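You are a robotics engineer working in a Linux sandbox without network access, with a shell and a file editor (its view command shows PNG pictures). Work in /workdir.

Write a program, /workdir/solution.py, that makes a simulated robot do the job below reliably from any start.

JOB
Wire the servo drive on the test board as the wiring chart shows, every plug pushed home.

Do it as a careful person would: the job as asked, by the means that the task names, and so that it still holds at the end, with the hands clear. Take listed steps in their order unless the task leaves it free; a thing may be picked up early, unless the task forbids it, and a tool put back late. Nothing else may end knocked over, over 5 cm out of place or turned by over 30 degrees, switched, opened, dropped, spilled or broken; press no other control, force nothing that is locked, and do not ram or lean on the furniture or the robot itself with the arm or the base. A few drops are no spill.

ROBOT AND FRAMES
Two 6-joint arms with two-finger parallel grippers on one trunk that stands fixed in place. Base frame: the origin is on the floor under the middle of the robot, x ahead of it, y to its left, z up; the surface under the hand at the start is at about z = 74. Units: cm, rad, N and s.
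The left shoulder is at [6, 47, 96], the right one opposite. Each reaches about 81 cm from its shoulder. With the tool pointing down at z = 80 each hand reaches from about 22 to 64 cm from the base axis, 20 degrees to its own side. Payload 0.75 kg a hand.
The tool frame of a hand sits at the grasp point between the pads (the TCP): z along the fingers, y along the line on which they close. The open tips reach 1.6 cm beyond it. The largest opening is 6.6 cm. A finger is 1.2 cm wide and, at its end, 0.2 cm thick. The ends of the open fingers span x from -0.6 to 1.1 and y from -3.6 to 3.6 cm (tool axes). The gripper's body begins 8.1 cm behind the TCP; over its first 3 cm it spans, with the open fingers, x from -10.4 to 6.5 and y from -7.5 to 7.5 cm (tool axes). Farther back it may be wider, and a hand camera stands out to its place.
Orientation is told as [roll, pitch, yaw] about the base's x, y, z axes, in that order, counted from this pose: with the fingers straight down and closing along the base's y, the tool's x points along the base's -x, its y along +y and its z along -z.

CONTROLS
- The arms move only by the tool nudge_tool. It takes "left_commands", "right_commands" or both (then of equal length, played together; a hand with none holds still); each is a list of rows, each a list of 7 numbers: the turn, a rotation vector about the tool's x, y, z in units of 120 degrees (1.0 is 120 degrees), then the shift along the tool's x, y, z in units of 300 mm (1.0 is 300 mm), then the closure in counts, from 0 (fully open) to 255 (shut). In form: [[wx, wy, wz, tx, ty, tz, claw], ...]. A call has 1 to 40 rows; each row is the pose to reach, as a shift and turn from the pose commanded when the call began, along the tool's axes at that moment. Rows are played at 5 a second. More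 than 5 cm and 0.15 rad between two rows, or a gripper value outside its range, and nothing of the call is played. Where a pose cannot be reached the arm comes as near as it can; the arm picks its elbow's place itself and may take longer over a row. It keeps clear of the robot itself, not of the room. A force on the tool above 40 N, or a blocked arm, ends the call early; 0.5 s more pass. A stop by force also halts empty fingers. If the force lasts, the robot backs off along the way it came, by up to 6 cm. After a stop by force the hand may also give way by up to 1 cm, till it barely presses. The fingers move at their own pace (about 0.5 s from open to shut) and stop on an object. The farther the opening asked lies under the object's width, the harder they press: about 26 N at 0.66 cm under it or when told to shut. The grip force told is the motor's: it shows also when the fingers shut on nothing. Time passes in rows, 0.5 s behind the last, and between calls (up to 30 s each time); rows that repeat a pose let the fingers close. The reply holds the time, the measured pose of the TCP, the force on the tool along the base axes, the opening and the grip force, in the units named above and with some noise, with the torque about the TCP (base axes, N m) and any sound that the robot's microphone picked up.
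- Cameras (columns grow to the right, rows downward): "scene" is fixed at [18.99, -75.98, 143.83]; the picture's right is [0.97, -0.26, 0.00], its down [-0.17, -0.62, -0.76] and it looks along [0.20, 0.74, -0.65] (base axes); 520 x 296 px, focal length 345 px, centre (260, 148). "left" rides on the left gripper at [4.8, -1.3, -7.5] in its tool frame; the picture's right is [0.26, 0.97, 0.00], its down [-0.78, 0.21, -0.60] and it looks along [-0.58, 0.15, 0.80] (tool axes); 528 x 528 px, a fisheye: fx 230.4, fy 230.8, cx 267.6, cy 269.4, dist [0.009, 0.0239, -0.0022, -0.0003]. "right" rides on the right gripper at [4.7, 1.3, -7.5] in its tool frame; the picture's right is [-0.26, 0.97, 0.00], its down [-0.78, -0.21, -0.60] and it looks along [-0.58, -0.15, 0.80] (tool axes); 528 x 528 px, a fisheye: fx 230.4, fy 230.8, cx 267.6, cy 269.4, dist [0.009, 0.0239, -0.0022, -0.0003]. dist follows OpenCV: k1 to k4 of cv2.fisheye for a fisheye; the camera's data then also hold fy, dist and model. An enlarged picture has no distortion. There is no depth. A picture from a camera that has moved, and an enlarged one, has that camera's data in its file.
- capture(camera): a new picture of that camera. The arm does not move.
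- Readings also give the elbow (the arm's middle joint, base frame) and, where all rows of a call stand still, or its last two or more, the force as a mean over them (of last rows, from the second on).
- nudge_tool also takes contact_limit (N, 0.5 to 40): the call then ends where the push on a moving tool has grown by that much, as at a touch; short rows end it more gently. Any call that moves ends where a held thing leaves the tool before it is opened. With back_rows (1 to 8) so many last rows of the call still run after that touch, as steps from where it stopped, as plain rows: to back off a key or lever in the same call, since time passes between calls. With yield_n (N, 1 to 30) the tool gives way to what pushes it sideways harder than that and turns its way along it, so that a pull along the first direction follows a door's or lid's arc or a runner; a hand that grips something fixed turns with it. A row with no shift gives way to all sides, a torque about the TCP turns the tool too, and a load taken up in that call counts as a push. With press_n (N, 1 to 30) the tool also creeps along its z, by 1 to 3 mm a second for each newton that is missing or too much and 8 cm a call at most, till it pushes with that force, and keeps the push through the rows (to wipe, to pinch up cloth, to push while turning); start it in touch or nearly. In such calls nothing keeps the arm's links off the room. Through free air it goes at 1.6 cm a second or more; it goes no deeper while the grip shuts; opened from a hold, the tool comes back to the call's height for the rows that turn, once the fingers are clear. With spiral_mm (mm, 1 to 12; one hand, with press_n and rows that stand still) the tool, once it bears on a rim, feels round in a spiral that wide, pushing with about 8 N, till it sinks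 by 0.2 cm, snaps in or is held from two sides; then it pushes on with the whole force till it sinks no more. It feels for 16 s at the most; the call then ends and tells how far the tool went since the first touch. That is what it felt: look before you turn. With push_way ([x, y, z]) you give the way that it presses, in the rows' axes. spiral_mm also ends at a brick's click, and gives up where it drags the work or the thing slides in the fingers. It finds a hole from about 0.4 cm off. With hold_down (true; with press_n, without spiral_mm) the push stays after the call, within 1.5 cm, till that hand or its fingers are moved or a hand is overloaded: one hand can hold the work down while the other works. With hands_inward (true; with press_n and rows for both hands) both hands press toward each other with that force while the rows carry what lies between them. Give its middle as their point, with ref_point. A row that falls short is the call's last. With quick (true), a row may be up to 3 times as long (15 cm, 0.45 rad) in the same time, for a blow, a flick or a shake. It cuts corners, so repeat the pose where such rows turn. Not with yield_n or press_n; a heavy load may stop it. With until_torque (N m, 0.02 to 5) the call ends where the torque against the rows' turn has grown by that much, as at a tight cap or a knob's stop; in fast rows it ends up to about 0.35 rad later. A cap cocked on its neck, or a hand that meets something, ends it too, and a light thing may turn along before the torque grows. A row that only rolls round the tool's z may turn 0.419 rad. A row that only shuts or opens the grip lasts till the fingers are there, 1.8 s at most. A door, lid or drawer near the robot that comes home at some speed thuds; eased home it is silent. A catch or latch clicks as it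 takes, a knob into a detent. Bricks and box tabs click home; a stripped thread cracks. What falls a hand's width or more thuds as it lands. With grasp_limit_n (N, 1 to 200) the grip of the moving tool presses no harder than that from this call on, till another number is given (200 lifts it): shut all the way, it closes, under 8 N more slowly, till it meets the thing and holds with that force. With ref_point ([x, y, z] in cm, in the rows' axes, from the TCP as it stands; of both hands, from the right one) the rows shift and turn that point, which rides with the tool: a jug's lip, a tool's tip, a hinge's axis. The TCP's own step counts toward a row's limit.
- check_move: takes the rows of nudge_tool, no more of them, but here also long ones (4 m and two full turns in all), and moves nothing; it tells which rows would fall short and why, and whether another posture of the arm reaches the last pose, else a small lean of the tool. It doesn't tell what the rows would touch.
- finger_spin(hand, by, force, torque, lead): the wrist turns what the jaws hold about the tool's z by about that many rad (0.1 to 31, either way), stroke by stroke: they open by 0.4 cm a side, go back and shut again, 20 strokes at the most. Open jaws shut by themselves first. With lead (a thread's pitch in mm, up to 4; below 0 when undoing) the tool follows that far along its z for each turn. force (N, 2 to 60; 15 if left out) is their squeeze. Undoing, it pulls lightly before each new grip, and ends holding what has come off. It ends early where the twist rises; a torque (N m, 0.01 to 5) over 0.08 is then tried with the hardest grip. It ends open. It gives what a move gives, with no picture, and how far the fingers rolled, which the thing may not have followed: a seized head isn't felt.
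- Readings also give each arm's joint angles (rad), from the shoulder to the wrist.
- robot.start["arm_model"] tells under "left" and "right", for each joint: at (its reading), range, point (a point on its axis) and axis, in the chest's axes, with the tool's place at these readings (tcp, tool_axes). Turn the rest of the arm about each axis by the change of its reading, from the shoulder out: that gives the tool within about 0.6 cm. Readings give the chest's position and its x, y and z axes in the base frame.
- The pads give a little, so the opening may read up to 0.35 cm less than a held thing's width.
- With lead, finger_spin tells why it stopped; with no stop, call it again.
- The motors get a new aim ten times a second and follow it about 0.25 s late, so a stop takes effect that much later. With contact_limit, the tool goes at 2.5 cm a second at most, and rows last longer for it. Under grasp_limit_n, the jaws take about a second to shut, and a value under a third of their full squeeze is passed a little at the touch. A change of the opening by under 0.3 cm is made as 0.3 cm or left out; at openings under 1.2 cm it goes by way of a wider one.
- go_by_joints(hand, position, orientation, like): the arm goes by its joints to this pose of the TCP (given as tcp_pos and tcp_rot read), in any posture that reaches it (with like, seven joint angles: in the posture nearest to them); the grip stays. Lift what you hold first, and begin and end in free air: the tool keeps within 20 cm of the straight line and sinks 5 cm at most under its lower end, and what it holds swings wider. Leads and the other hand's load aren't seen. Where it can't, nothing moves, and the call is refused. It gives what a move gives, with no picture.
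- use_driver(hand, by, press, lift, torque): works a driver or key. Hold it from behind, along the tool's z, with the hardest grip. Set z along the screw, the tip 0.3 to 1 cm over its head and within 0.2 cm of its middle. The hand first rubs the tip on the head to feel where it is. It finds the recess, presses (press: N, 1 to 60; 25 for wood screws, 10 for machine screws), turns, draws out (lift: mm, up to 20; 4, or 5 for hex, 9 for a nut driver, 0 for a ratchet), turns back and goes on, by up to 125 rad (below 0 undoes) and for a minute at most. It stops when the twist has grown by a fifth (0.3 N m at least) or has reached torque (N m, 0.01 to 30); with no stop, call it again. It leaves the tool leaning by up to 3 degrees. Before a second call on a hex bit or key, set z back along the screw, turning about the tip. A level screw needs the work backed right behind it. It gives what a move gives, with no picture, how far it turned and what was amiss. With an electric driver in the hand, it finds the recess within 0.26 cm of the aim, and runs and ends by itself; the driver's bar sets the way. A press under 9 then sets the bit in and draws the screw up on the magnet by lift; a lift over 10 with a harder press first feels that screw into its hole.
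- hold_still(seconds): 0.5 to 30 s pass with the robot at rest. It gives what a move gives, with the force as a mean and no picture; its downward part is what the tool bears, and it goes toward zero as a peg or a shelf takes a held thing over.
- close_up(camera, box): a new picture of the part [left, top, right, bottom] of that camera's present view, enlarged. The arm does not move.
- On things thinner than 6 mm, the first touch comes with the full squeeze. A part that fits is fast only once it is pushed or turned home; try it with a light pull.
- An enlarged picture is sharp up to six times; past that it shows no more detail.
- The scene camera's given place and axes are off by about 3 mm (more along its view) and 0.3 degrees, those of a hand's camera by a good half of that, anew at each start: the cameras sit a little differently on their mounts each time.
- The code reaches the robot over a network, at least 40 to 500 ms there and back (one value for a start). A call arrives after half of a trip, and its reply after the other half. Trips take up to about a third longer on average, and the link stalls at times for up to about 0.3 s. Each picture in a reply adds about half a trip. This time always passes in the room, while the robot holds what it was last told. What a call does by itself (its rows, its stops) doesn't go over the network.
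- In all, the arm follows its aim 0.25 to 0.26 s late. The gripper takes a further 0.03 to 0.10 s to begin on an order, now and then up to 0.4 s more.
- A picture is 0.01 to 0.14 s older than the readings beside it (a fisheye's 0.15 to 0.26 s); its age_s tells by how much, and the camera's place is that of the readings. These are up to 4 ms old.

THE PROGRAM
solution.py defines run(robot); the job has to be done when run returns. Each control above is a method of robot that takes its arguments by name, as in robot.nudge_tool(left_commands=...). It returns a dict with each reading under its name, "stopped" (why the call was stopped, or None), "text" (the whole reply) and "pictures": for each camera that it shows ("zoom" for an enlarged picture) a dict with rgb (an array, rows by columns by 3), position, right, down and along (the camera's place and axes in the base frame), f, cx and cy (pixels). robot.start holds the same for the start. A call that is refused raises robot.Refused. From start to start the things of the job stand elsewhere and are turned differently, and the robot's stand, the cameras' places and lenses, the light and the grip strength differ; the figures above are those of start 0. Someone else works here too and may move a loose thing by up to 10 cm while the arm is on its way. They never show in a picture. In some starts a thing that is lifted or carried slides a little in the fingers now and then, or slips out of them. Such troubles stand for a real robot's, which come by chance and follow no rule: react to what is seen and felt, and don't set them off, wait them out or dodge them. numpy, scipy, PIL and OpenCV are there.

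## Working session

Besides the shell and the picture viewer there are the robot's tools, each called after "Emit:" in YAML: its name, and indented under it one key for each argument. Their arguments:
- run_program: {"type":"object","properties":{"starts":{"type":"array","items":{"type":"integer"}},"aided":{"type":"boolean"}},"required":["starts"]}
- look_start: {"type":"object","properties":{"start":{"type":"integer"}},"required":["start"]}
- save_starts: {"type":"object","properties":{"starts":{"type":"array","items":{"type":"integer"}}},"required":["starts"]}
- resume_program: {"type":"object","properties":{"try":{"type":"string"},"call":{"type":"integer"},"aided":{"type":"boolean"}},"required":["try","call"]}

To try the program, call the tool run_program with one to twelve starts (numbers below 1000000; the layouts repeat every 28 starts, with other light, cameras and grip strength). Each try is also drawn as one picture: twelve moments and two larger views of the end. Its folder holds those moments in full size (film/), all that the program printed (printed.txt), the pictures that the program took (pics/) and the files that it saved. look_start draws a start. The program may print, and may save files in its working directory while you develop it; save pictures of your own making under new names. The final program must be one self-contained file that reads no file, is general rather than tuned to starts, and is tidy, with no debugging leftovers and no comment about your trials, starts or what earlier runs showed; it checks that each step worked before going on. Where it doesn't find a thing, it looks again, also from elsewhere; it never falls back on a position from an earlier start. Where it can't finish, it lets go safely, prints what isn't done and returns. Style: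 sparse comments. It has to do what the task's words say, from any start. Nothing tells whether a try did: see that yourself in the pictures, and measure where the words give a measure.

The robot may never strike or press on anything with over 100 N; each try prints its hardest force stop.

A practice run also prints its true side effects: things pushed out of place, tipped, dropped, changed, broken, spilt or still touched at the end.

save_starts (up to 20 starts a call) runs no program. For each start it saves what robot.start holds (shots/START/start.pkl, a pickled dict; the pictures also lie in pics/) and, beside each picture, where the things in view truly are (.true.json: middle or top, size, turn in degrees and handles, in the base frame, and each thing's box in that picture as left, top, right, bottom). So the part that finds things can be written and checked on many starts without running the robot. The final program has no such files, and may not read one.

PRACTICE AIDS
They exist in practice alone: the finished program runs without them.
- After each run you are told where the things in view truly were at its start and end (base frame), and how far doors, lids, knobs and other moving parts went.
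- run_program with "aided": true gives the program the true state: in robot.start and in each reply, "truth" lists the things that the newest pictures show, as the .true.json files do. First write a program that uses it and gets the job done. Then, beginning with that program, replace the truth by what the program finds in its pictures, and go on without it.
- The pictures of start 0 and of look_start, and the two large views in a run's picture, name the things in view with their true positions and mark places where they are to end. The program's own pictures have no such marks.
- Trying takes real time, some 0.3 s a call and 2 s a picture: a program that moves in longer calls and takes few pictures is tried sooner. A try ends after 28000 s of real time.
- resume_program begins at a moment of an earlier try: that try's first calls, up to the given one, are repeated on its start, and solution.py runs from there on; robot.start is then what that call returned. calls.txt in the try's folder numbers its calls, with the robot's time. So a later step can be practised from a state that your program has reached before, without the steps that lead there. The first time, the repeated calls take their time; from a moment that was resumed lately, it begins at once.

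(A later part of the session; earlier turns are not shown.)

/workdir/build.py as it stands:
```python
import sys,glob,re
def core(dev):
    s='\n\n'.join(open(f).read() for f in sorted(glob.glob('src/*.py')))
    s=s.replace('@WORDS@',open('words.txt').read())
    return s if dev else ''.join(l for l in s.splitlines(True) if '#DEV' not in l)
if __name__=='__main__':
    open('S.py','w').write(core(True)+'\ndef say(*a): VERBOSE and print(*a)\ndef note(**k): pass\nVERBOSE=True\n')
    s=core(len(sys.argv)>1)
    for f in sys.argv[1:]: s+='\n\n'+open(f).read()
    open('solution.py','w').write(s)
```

```bash
cd /workdir && cat src/f_survey.py src/e_chart.py src/d_plugs.py
```

```text
# ---------------------------------------------------------------- the table

def distance(a, b):
    return np.linalg.norm((a - b)[..., :2], axis=-1)


def between(value, a, b):
    return (value - a) * (value - b) < 0


class Survey:
    """What lies on the table: a map of each colour, and each unfinished lead's loose plugs and course."""

    PITCH = 0.25
    AREA = grid((-0.4, 37.8, TABLE + 0.3), -EY, -EX, 322, 104, PITCH)
    SPOTS = grid((-7.0, 34.0, TABLE), -EY, -EX, 37, 8, 2.0).reshape(-1, 3)

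    def __init__(self, views, leads):
        self.leads = leads
        self.maps = {colour: np.zeros(self.AREA.shape[:2], np.float32) for colour in COLOURS}
        nearest = np.full(self.AREA.shape[:2], np.inf)
        for view in views:
            far = distance(self.AREA, view.T[:3, 3])
            use = view.shows(view.project(self.AREA)) & view.past_fingers(self.AREA) & (far < nearest)
            nearest[use] = far[use]
            for colour in COLOURS:
                self.maps[colour][use] = np.clip(view.sample(self.AREA, cord(view, colour))[0][use], 0, 1)
            for lead in leads:
                for y in lead.filled:
                    outline = view.project(apply(plugged(y), np.r_[1.2 * lead.body, BOOT]))
                    if view.shows(outline).all():
                        cv2.fillConvexPoly(view.maps[lead.colour], cv2.convexHull(outline.astype(np.int32)), 0)
        self.plugs = {}
        for lead in leads:
            if lead.free():
                found = distinct([plug for view in views for plug in find_plugs(view, lead)])
                self.plugs[lead] = [P for score, P in found if score > 0.55][:len(lead.free())]
        self.courses = {lead: self.course(lead) for lead in self.plugs}

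    def cell(self, points):
        cells = np.rint((self.AREA[0, 0, :2] - points[..., :2]) / self.PITCH).astype(int)
        return tuple(np.moveaxis(np.clip(cells, 0, np.array(self.AREA.shape[:2]) - 1), -1, 0))

    def others(self, lead):
        return np.max([image for colour, image in self.maps.items() if colour != lead.colour], axis=0)

    def space(self, lead):
        """For each cell, how far away the nearest other lead is."""
        free = cv2.GaussianBlur(self.others(lead), (0, 0), 0.7) < 0.4
        return self.PITCH * cv2.distanceTransform(free.astype(np.uint8), cv2.DIST_L2, 3)

    def follow(self, lead, start, end=None):
        """The lead's course from a point to another, or to its far end."""
        own = ramp(self.maps[lead.colour], 0.1, 0.6)
        toll = (1 + 9 * (1 - own) ** 2 * (1 - 0.5 * ramp(self.others(lead), 0.2, 0.6))).ravel()
        index = np.arange(own.size).reshape(own.shape)
        pairs = np.concatenate([[a.ravel(), b.ravel()] for a, b in (
            (index[1:], index[:-1]), (index[:, 1:], index[:, :-1]),
            (index[1:, 1:], index[:-1, :-1]), (index[1:, :-1], index[:-1, 1:]))], axis=1)
        places, source = self.AREA.reshape(-1, 3), index[self.cell(start)]
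        weights = distance(*places[pairs]) * toll[pairs].mean(0)
        cost, before = dijkstra(coo_matrix((weights, pairs), (own.size,) * 2), False, source, True)
        before[source] = source
        run, back = distance(places, places[before]), before
        for _ in range(10):
            run, back = run + run[back], back[back]
        path = [np.argmax(run - 0.3 * cost) if end is None else index[self.cell(end)]]
        while path[-1] != source:
            path.append(before[path[-1]])
        return gaussian_filter1d(places[path[::-1]], 2, axis=0, mode="nearest")

    def course(self, lead):
        """The lead's course, toward the end that is to be plugged in next."""
        ends = [np.array([-5.0, y, 0]) for y in lead.filled] + [P[:3, 3] for P in self.plugs[lead]]
        if not ends:
            thick = cv2.GaussianBlur(self.maps[lead.colour], (0, 0), 2)
            ends = [self.follow(lead, self.AREA.reshape(-1, 3)[np.argmax(thick)])[-1]]
        course = self.follow(lead, *ends)
        return course if lead.filled or (course[-1, 1] - course[0, 1]) * lead.side > 0 else course[::-1]

    def next_plug(self, lead):
        return next((P for P in self.plugs[lead] if distance(P[:3, 3], self.courses[lead][-1]) < 1.5), None)

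    def lies_under(self, lead, other):
        """Whether the other lead hides this one where they cross."""
        own, theirs = self.courses[lead], self.courses[other]
        crossing = self.cell(own[distance(own[:, None], theirs).min(1) < 0.3])
        shares = [self.maps[each.colour][crossing].sum() / (np.median(self.maps[each.colour][self.cell(course)]) + 0.01)
                  for each, course in ((lead, own), (other, theirs))]
        return shares[1] > shares[0] + 0.5

    def overlaid(self, lead):
        """How many loose leads lie on this one."""
        return sum(self.lies_under(lead, other) for other in self.courses if other is not lead)

    def would_hook(self, lead, y):
        """Whether the way to the socket at y leads back over a fixed lead that this one passes."""
        course = self.courses[lead]
        beside = y + 2 * np.sign(course[-1, 1] - y)
        return abs(course[-1, 1] - y) > 2 and any(
            (between(course[:, 1], beside, course[-1, 1]) & (self.maps[other.colour][self.cell(course)] > 0.4)).any()
            for other in self.leads if other is not lead and other.filled)

    def drawbacks(self, lead, points, y):
        """How badly each point suits a plug that is to go into the socket at y."""
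        x, side = points[..., 0], points[..., 1]
        fenced = sum(between(at, y, side + 2.5 * np.sign(side - y)) & (x > -19)
                     for other in self.leads if other is not lead for at in other.filled)
        crowded = 3 - np.minimum(self.space(lead)[self.cell(points)], 3)
        astray = np.maximum(np.abs(x + 15) - 5, 0) + np.maximum(np.abs(side + 2) - 34, 0)
        return 0.6 * astray + 2 * np.minimum(fenced, 2) + crowded + 0.05 * np.abs(side - y)

    def slack(self, lead, points, used=0.0):
        """Whether the lead is long enough to reach each point, less what is used of it."""
        return np.all([distance(points, plugged(at)[:3, 3]) < lead.span - used - 5 for at in lead.filled], axis=0)

    def places(self, lead, P, y):
        """Poses on the table for a plug that comes from P, the best first."""
        space = self.space(lead)
        costs = self.drawbacks(lead, self.SPOTS, y) + 0.08 * distance(self.SPOTS, P[:3, 3])
        places = []
        for spot, cost in zip(self.SPOTS, np.where(self.slack(lead, self.SPOTS), costs, np.inf)):
            for yaw in np.arange(-3, 4) * np.pi / 6 if cost < np.inf else ():
                Q = lead.lying(*spot[:2], yaw)
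                ends = min(space[self.cell(apply(Q, patch([-2.5, 2.5], [0])))].min(), 2)
                places.append((cost + 0.6 * abs(wrap(yaw - bearing(P))) - 0.5 * ends, Q))
        return [Q for _, Q in sorted(places, key=lambda place: place[0])]

    def pulls(self, lead, y, chance):
        """Ways to tow the next plug into the open: point, direction there, shift and opening; the best first."""
        course, space = self.courses[lead][::-1], self.space(lead)
        run = np.r_[0, np.cumsum(distance(course[1:], course[:-1]))]
        holds = []
        for length in np.arange(4.5, min(run[-1] - 4, lead.span - 12), 1.0):
            behind, point, ahead = (course[np.searchsorted(run, length + more)] for more in (-1, 0, 1))
            holds.append((length, point, np.arctan2(*(behind - ahead)[1::-1]), 26, 2.0))
        P = self.next_plug(lead)
        if P is not None:
            holds += [(0, apply(P, along * EX), bearing(P), 9, lead.width + 1.1) for along in (-2.6, -1.2, 0)]
        pulls = []
        for length, point, yaw, farthest, opening in holds:
            gap = distance(self.SPOTS, course[0])
            moved = np.maximum(gap - length, 0)
            plug = course[0] + (self.SPOTS - course[0]) * (moved / gap)[:, None]
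            costs = (self.drawbacks(lead, plug, y) + 0.8 * np.maximum(5 - moved, 0) + 0.06 * distance(self.SPOTS, point)
                     + (0.08 * length or 2.5) + 3 * max(2 - space[self.cell(point)], 0) + chance.random()
                     + 6 * (self.maps[lead.colour][self.cell(point)] < 0.2))
            costs[~(self.slack(lead, self.SPOTS, length) & (distance(self.SPOTS, point) < farthest))] = np.inf
            pulls += [(costs[k], point, yaw, (self.SPOTS[k] - point) * [1, 1, 0], opening)
                      for k in np.argsort(costs)[:12] if costs[k] < np.inf]
        return [pull[1:] for pull in sorted(pulls, key=lambda pull: pull[0])]
# ---------------------------------------------------------------- the chart

INKS = {"black": (0.29, 0.29, 0.3), "yellow": (0.9, 0.76, 0.27), "blue": (0.29, 0.44, 0.76),
        "green": (0.3, 0.62, 0.37), "red": (0.77, 0.26, 0.26)}


def read_chart(view):
    """The colour of the lead in each socket label's row; None if the picture leaves a doubt."""
    rgb, inside = view.sample(grid((31.0, 42.0, 28.0), -EY, -unit(np.array([0.565, 0, 1])), 700, 340, 0.1))
    grey = cv2.cvtColor(rgb, cv2.COLOR_RGB2GRAY).astype(np.float32) * inside
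    grey += np.float32(4) * (np.indices(grey.shape).sum(0) % 2)
    columns = []
    for size in np.geomspace(0.8, 1.4, 13):
        words = [cv2.GaussianBlur(cv2.resize(1 - ink, None, fx=size, fy=size), (0, 0), 1.2) for ink in WORDS.values()]
        scores = np.array([cv2.dilate(match(grey[:, :640], word), np.ones((1, 7))) for word in words])
        u = np.argmax(scores.max(1).min(0))
        columns.append((scores[:, :, u].max(1).min(), size, u, scores[:, :, u].argmax(1) + 14 * size))
    for score, size, u, rows in sorted(columns, key=lambda column: -column[0]):
        if score < 0.55 or np.diff(np.sort(rows)).min() < 24 * size:
            continue
        colours = {}
        for word, v in zip(WORDS, rows):
            paper = np.percentile(cv2.getRectSubPix(rgb, (60, 24), (u + 42 * size, v)).reshape(-1, 3), 85, axis=0)
            ink = cv2.getRectSubPix(rgb, (7, 7), (u + 95 * size, v)).mean((0, 1)) / (paper + 1)
            off = {colour: np.linalg.norm(ink - shade) for colour, shade in INKS.items()}
            if min(off.values()) < 0.3:
                colours[word] = min(off, key=off.get)
        if len(set(colours.values())) == len(WORDS):
            say('chart', round(score, 2), round(size, 2), colours)  #DEV
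            return colours
    return None
# ---------------------------------------------------------------- plugs

BODY, TIP = 3.2, 1.0
# Width and height, or the diameter, of each plug's body and of its tip.
SHAPES = {"POWER": ((2.2, 1.5), (1.8, 0.85)), "SENSOR": ((1.6, 1.4), (1.2, 0.65)),
          "PEDAL": ((1.6,), (0.95,)), "KEYS": ((1.6,), (0.95,)), "LAMP": ((1.6,), (0.55,))}
NOSE = BODY / 2 + TIP
COLOURS = ("black", "yellow", "blue", "green", "red")
TABLE_RGB = np.array([125.0, 145.0, 120.0])
TABLE_AREA = grid((-1.0, 38.0, TABLE), -EY, -EX, 162, 51, 0.5)


def prism(size, rear, front, bevel):
    """Corners of a box or cylinder along x, with bevelled edges."""
    if len(size) == 1:
        circle = np.stack([f(np.arange(20) * np.pi / 10) for f in (np.cos, np.sin)], -1)
        ends, middle = circle * (size[0] / 2 - bevel), circle * size[0] / 2
    else:
        square, half = np.array([[1, 1], [1, -1], [-1, -1], [-1, 1]]), np.array(size) / 2
        ends, middle = square * (half - bevel), np.r_[square * (half - [bevel, 0]), square * (half - [0, bevel])]
    return np.array([(x, *p) for x, ring in ((rear, ends), (rear + bevel, middle), (front - bevel, middle), (front, ends))
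                     for p in ring])


def rounded_box(size, radius):
    ways = unit(np.array([way for way in np.ndindex(3, 3, 3) if max(way) == 2]))
    corner = np.array(size) / 2 - radius * (1 - ways)
    return np.concatenate([corner * (2 * np.array(signs) - 1) for signs in np.ndindex(2, 2, 2)])


BOOT = prism((0.85,), -BODY / 2 - 3, -BODY / 2, 0)


class Lead:
    """A lead with its two sockets. A plug's frame sits in the middle of its body, with x toward the tip."""

    def __init__(self, word, colour, on_edge=False):
        self.word, self.colour = word, colour
        size, tip = (part[::-1] if on_edge else part for part in SHAPES[word])
        self.width, self.height, self.flat = size[0], size[-1], len(size) == 2
        self.body = rounded_box((BODY, *size), 0.25) if self.flat else prism(size, -BODY / 2, BODY / 2, 0.06)
        self.tip = prism(tip, BODY / 2, NOSE, 0.03)
        self.sockets = sorted((y for name, y in SOCKETS if name == word), key=abs, reverse=True)
        self.side = np.sign(self.sockets[0])
        self.span = 51.0 if word == "LAMP" else 37.5  # from the middle of one plug to that of the other
        self.filled = {}  # for each socket with a plug in it: whether that is home

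    def free(self):
        return [y for y in self.sockets if y not in self.filled]

    def lying(self, x, y, yaw):
        return frame(turn(EZ * yaw), [x, y, TABLE + self.height / 2])


def plugged(y, depth=TIP, z=0.0):
    """A plug whose tip is that deep in the socket at y."""
    return frame(np.eye(3), [depth - NOSE, y, z])


def rolled(angle):
    return frame(turn(EX * angle), np.zeros(3))


def bearing(P):
    return np.arctan2(P[1, 0], P[0, 0])


def ramp(value, low, high):
    return np.clip((value - low) / (high - low), 0, 1).astype(np.float32)


def table_gains(view):
    """Colour gains that give the table its standard colour; None if too little of it shows."""
    rgb, inside = view.sample(TABLE_AREA)
    seen = rgb[inside & view.past_fingers(TABLE_AREA)].astype(float) + 1
    if len(seen) < 300:
        return None
    return TABLE_RGB / np.median(seen / seen[:, 1:2], axis=0) / np.percentile(seen[:, 1], 60)


def colour_maps(rgb, gains):
    """For each colour, how much every pixel looks like it (0 to 1)."""
    r, g, b = np.moveaxis(cv2.GaussianBlur(rgb * gains.astype(np.float32), (0, 0), 0.6), -1, 0)
    total = r + g + b + 20
    tint = cv2.GaussianBlur((g - (r + b) / 2) / total, (0, 0), 0.8)
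    top = np.maximum(np.maximum(r, g), b)
    spread = (top - np.minimum(np.minimum(r, g), b)) / total
    like = cv2.resize(ramp(np.abs(tint - 0.06), 0.035, 0.02) * ramp(spread, 0.16, 0.12) * ramp(g, 40, 80), (66, 66),
                      interpolation=cv2.INTER_AREA)
    small = cv2.resize(g, (66, 66), interpolation=cv2.INTER_AREA)
    level = cv2.GaussianBlur(like ** 2 * small, (0, 0), 3) + 0.002 * TABLE_RGB[1]
    light = g / cv2.resize(level / (cv2.GaussianBlur(like ** 2, (0, 0), 3) + 0.002), g.shape[::-1])
    return {"red": ramp((r - np.maximum(g, b)) / total, 0.0, 0.33),
            "yellow": ramp((np.minimum(r, g) - b) / total, 0.03, 0.22) * ramp(light, 0.3, 0.6),
            "green": ramp((g - np.maximum(r, b)) / total, 0.06, 0.21),
            "blue": ramp((b - np.maximum(r, g)) / total, -0.03, 0.2),
            "black": ramp(light, 1.0, 0.72) * ramp(tint, 0.06, 0.02) * ramp(spread, 0.2, 0.1),
            "black cord": ramp(light * top / (g + 1), 0.72, 0.5) * ramp(tint, 0.075, 0.05) * ramp(spread, 0.16, 0.1),
            "white": ramp((r - g) / total, -0.04, -0.012) * ramp(light, 0.8, 1.0) * ramp(spread, 0.18, 0.11)}


def cord(view, colour):
    """The colour map that suits a thin cord."""
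    return view.maps.get(colour + " cord", view.maps[colour])


def share_of(view, leads, points):
    """The share of these points that shows any of these leads."""
    seen = [view.sample(points[None], cord(view, lead.colour))[0] for lead in leads]
    return (ramp(np.max(seen, axis=0), 0.35, 0.7) * view.past_fingers(points)).mean() if leads else 0.0


def fit_plug(view, lead, T, spread, reach, with_tip=False, pivot=0.0):
    """Refines a plug's pose on the board from its outline; also returns the share of it that agrees."""
    start = inverse(view.T) @ T
    free = np.flatnonzero(spread)

    def place(x):
        step = np.zeros(6)
        step[free] = x
        step[:3] += pivot * (EX - turn(step[3:])[:, 0])
        return stepped(start, step)

    def edges_of(x):
        here = place(x)
        points, normals = hull_points(view, here, lead.body, 64)
        boot = view.pixels(apply(here, BOOT))
        keep = ~within(view.pixels(apply(here, points)), boot)
        groups = [(view, view.maps[lead.colour], place, points[keep], normals[keep])]
        if with_tip:
            points, normals = hull_points(view, here, lead.tip, 48)
            keep = ~within(view.pixels(apply(here, points)), view.pixels(apply(here, lead.body)))
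            if keep.sum() > 3:
                groups.append((view, view.maps["white"], place, points[keep], normals[keep]))
        return groups

    x, agreement = fit_outline(edges_of, np.asarray(spread)[free], np.repeat(np.geomspace(reach, 0.07, 5), 2))
    return view.T @ place(x), agreement


def best_fit(view, lead, starts, *arguments, **options):
    """The fit that agrees best, of those from several starting poses; the first has a slight edge."""
    fits = [fit_plug(view, lead, T, *arguments, **options) for T in starts]
    return max(fits, key=lambda fit: fit[1] + 0.02 * (fit is fits[0]))


def within(uv, corners):
    outline = cv2.convexHull(corners.astype(np.float32))
    return np.array([cv2.pointPolygonTest(outline, (float(u), float(v)), False) >= 0 for u, v in uv])


def patch(xs, ys):
    return np.array([(x, y, 0.0) for x in xs for y in ys])


def plug_scores(view, lead, poses):
    """How well a plug at each pose explains the colours: on its body and boot, and not round it."""
    half = lead.width / 2

    def mean(image, points):
        uv = view.project(np.einsum("nij,kj->nki", poses[:, :3, :3], points) + poses[:, None, :3, 3])
        return cv2.remap(image, uv.astype(np.float32), None, cv2.INTER_LINEAR).mean(1)

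    own, top = view.maps[lead.colour], 0.35 * EZ
    body = mean(own, patch(np.linspace(-1.3, 1.3, 7), np.array([-1, 0, 1]) * (half - 0.25)))
    boot = mean(own, patch([-2.0, -2.4, -2.9], [0]))
    flanks = mean(own, patch([-1.2, 0, 1.2], [-half - 0.8, half + 0.8]))
    behind = mean(own, patch([-2.6, -3.1], [-0.8, 0.8]))
    tip = patch([2.2, 2.5], [-0.35, 0, 0.35]) + top * lead.flat
    score = body + 0.3 * (boot - 1) - 0.5 * flanks - 0.3 * behind - 0.4 * mean(own, tip)
    if lead.flat:
        score += (0.5 if lead.colour == "black" else 0.2) * (mean(view.maps["white"], tip) - 0.8)
    return score


def find_plugs(view, lead):
    """Plugs of this lead that lie on the table: score and pose, the best first."""
    pitch = 0.2
    area = grid((-0.4, 37.8, TABLE + 0.8), -EY, -EX, 402, 130, pitch)
    own, inside = view.sample(area, view.maps[lead.colour])
    usable = inside & view.past_fingers(area) & (np.linalg.norm(area - view.T[:3, 3], axis=-1) < 1.7 * (view.T[2, 3] - TABLE))
    disc = cv2.getStructuringElement(cv2.MORPH_ELLIPSE, (9, 9)).astype(np.float32)
    thick = cv2.filter2D(np.clip(own, 0, 1) * usable, -1, disc / disc.sum(), borderType=cv2.BORDER_CONSTANT)
    found = []
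    for _ in range(8):
        _, best, _, (u, v) = cv2.minMaxLoc(thick)
        if best < 0.42:
            break
        cv2.circle(thick, (u, v), 13, 0, -1)
        x, y, _ = area[v, u]
        poses = np.array([stepped(lead.lying(x, y, yaw), [along, across, 0, 0, 0, 0])
                          for yaw in np.arange(32) * np.pi / 16
                          for along in np.arange(-1.2, 1.3, 0.3) for across in (-0.3, 0, 0.3)])
        T = poses[np.argmax(plug_scores(view, lead, poses))]
        T, agreement = fit_plug(view, lead, T, [0.4, 0.4, 0.08, 0, 0, 0.2], 0.4)
        score = plug_scores(view, lead, T[None])[0] + 0.5 * (agreement - 0.7)
        ends = apply(T, patch([-2.6, 2.6], [-1, 1]))
        if score > 0.3 and (view.shows(view.project(ends)) & view.past_fingers(ends)).all():
            found.append((score, T))
    return distinct(found)


def distinct(found):
    kept = []
    for score, T in sorted(found, key=lambda item: -item[0]):
        if all(np.linalg.norm(T[:2, 3] - other[:2, 3]) > 1.5 + 1.2 * (score < 0.55) for _, other in kept):
            kept.append((score, T))
    return kept
```

```bash
cd /workdir && python3 build.py devlog.py && python3 -c "import S" && cat att.py hang.py dp.py snd.py
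```

```text
import sys,re,glob
for run in [r for a in sys.argv[1:] for r in sorted(glob.glob(f'runs/{a}*' if '_' not in a else f'runs/{a}'),key=lambda r:int(r.split('start')[1]))]:
    print(run);cur='';last='';t=''
    for l in open(run+'/o.txt'):
        if l.startswith('== call'): t=l.split()[2]+'/'+l.split()[3][2:]
        if l.startswith('PLAN'):
            if cur: print(cur)
            cur=t+' '+' '.join(l.split()[1:4]).replace('left','L').replace('right','R')+' '+l.split()[4].strip('[,')+('' if 'direct' in l else ' RELAY')+(' RS' if 'RESEAT' in l else '')
        if l.startswith('grip'): cur+=' w'+l.split()[1]
        if l.startswith('  F'): last=l
        if l.startswith('enter'): cur+=' e'+l.split()[2]
        if l.startswith('  F') and 'stopped' in l: cur+=' !'
        if l.startswith('push'): cur+=' '+':'.join(l.split()[1:3])+('SNAP' if 'SNAP' in l else '')
        if l.startswith('TROUBLE'): cur+=' <'+l[8:].replace('the plug ','').replace('the fingers ','')[:22].strip()+'>'
        if l.startswith('NB'): cur+=' {'+l[3:].replace('np.float32','').replace('np.float64','').strip()+'}'
        if l.startswith(('END','Trace')): cur+='\n'+l.strip()
    print(cur)
import pickle,sys,numpy as np,glob
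for run in sorted(r for a in sys.argv[1:] for r in glob.glob(f'runs/{a}*')):
    log=[e for e in pickle.load(open(f'{run}/log.pkl','rb')) if e[0]!='note'];out={}
    for i,(n,kw,e) in enumerate(log):
        for t in e.get('truth') or []:
            if 'plug' in t['name'] and t['centre'][2]<73: out.setdefault(t['name'],[]).append((t['centre'][2],i,t['centre']))
    for k,v in out.items(): print(run,k,v[0][1],v[-1][1],min(v)[2])
import pickle,numpy as np,glob,sys,re
from collections import defaultdict
rows=[];ex=defaultdict(list)
for run in sorted(glob.glob(f'runs/{sys.argv[1]}*')):
    log=[e for e in pickle.load(open(run+'/log.pkl','rb')) if e[0]!='note']
    lines=[l for l in open(run+'/o.txt') if l.startswith('push') and 'SNAP' in l]
    txt=open(run+'/o.txt').read().split('\n')
    F=[txt[i-1] for i,l in enumerate(txt) if l.startswith('push') and 'SNAP' in l];k=0
    for i,(n,kw,e) in enumerate(log):
        if 'heard: snap' in e.get('text',''):
            h='left' if 'left_commands' in kw else 'right';p=np.array(e[h+'_tcp_pos'])
            def x(j):
                t=[t for t in log[j][2].get('truth') or [] if 'plug' in t['name']]
                t=min(t,key=lambda t:np.linalg.norm(t['centre']-p));return t['name'][:4],round((t['centre'][0]-45.8+2.5)%5-2.5,1)
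            f=F[min(k,len(F)-1)];k+=1
            m=re.findall(r'\[([^\]]*)\]',f)
            rows.append((x(i)[1],x(i+3)[1],x(i-1)[1],x(i)[0],f.split()[0],float(m[2].split()[0]) if len(m)>2 else 0,bool(e['stopped'])))
    fin={}
    for n,kw,e in log[-45:]:
        for t in e.get('truth') or []:
            if 'plug' in t['name'] and t['centre'][2]>77: fin[t['name'].split()[0],round(t['centre'][1]/3)]=t['centre']
    for l in [l for l in txt if l.startswith('examine') and 'True' in l][-10:]:
        c=l.split()[1];v=[float(a) for a in re.findall(r'\[([^\]]*)\]',l)[0].split()]
        ex[c].append((v[0],v[4]))
for d in sorted({r[1] for r in rows}):
    R=[r for r in rows if r[1]==d];print(d,len(R),'push after',np.percentile([r[5] for r in R if not r[6]] or [0],[0,25,50,75,100]),'before',sorted({r[2] for r in R}))
    if d<0: print([(r[0],r[3],r[4],r[5],r[6]) for r in R])
for c,v in ex.items():
    v=np.array(v);A=np.c_[np.ones(len(v)),v[:,1]];b=np.linalg.lstsq(A,v[:,0],rcond=None)[0];print(c,np.sort(v[:,0]),b.round(2),np.std(v[:,0]-A@b).round(3))
import sys,glob,pickle,re
from collections import Counter
c=Counter()
for r in sorted(glob.glob(f'runs/{sys.argv[1]}_*')):
    log=[x for x in pickle.load(open(r+'/log.pkl','rb')) if x[0]!='note']
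    for i,(n,kw,e) in enumerate(log):
        for l in e.get('text','').split('\n'):
            if not l.startswith(('left','right','chest','t:','truth','stops so far')) and n=='nudge_tool':
                k=re.sub(r'[-\d.]+','#',l)[:150];c[k]+=1
                if len(sys.argv)>2 and sys.argv[2] in l: print(r,i,l[:100])
for k,v in c.most_common(): print(v,k)
```

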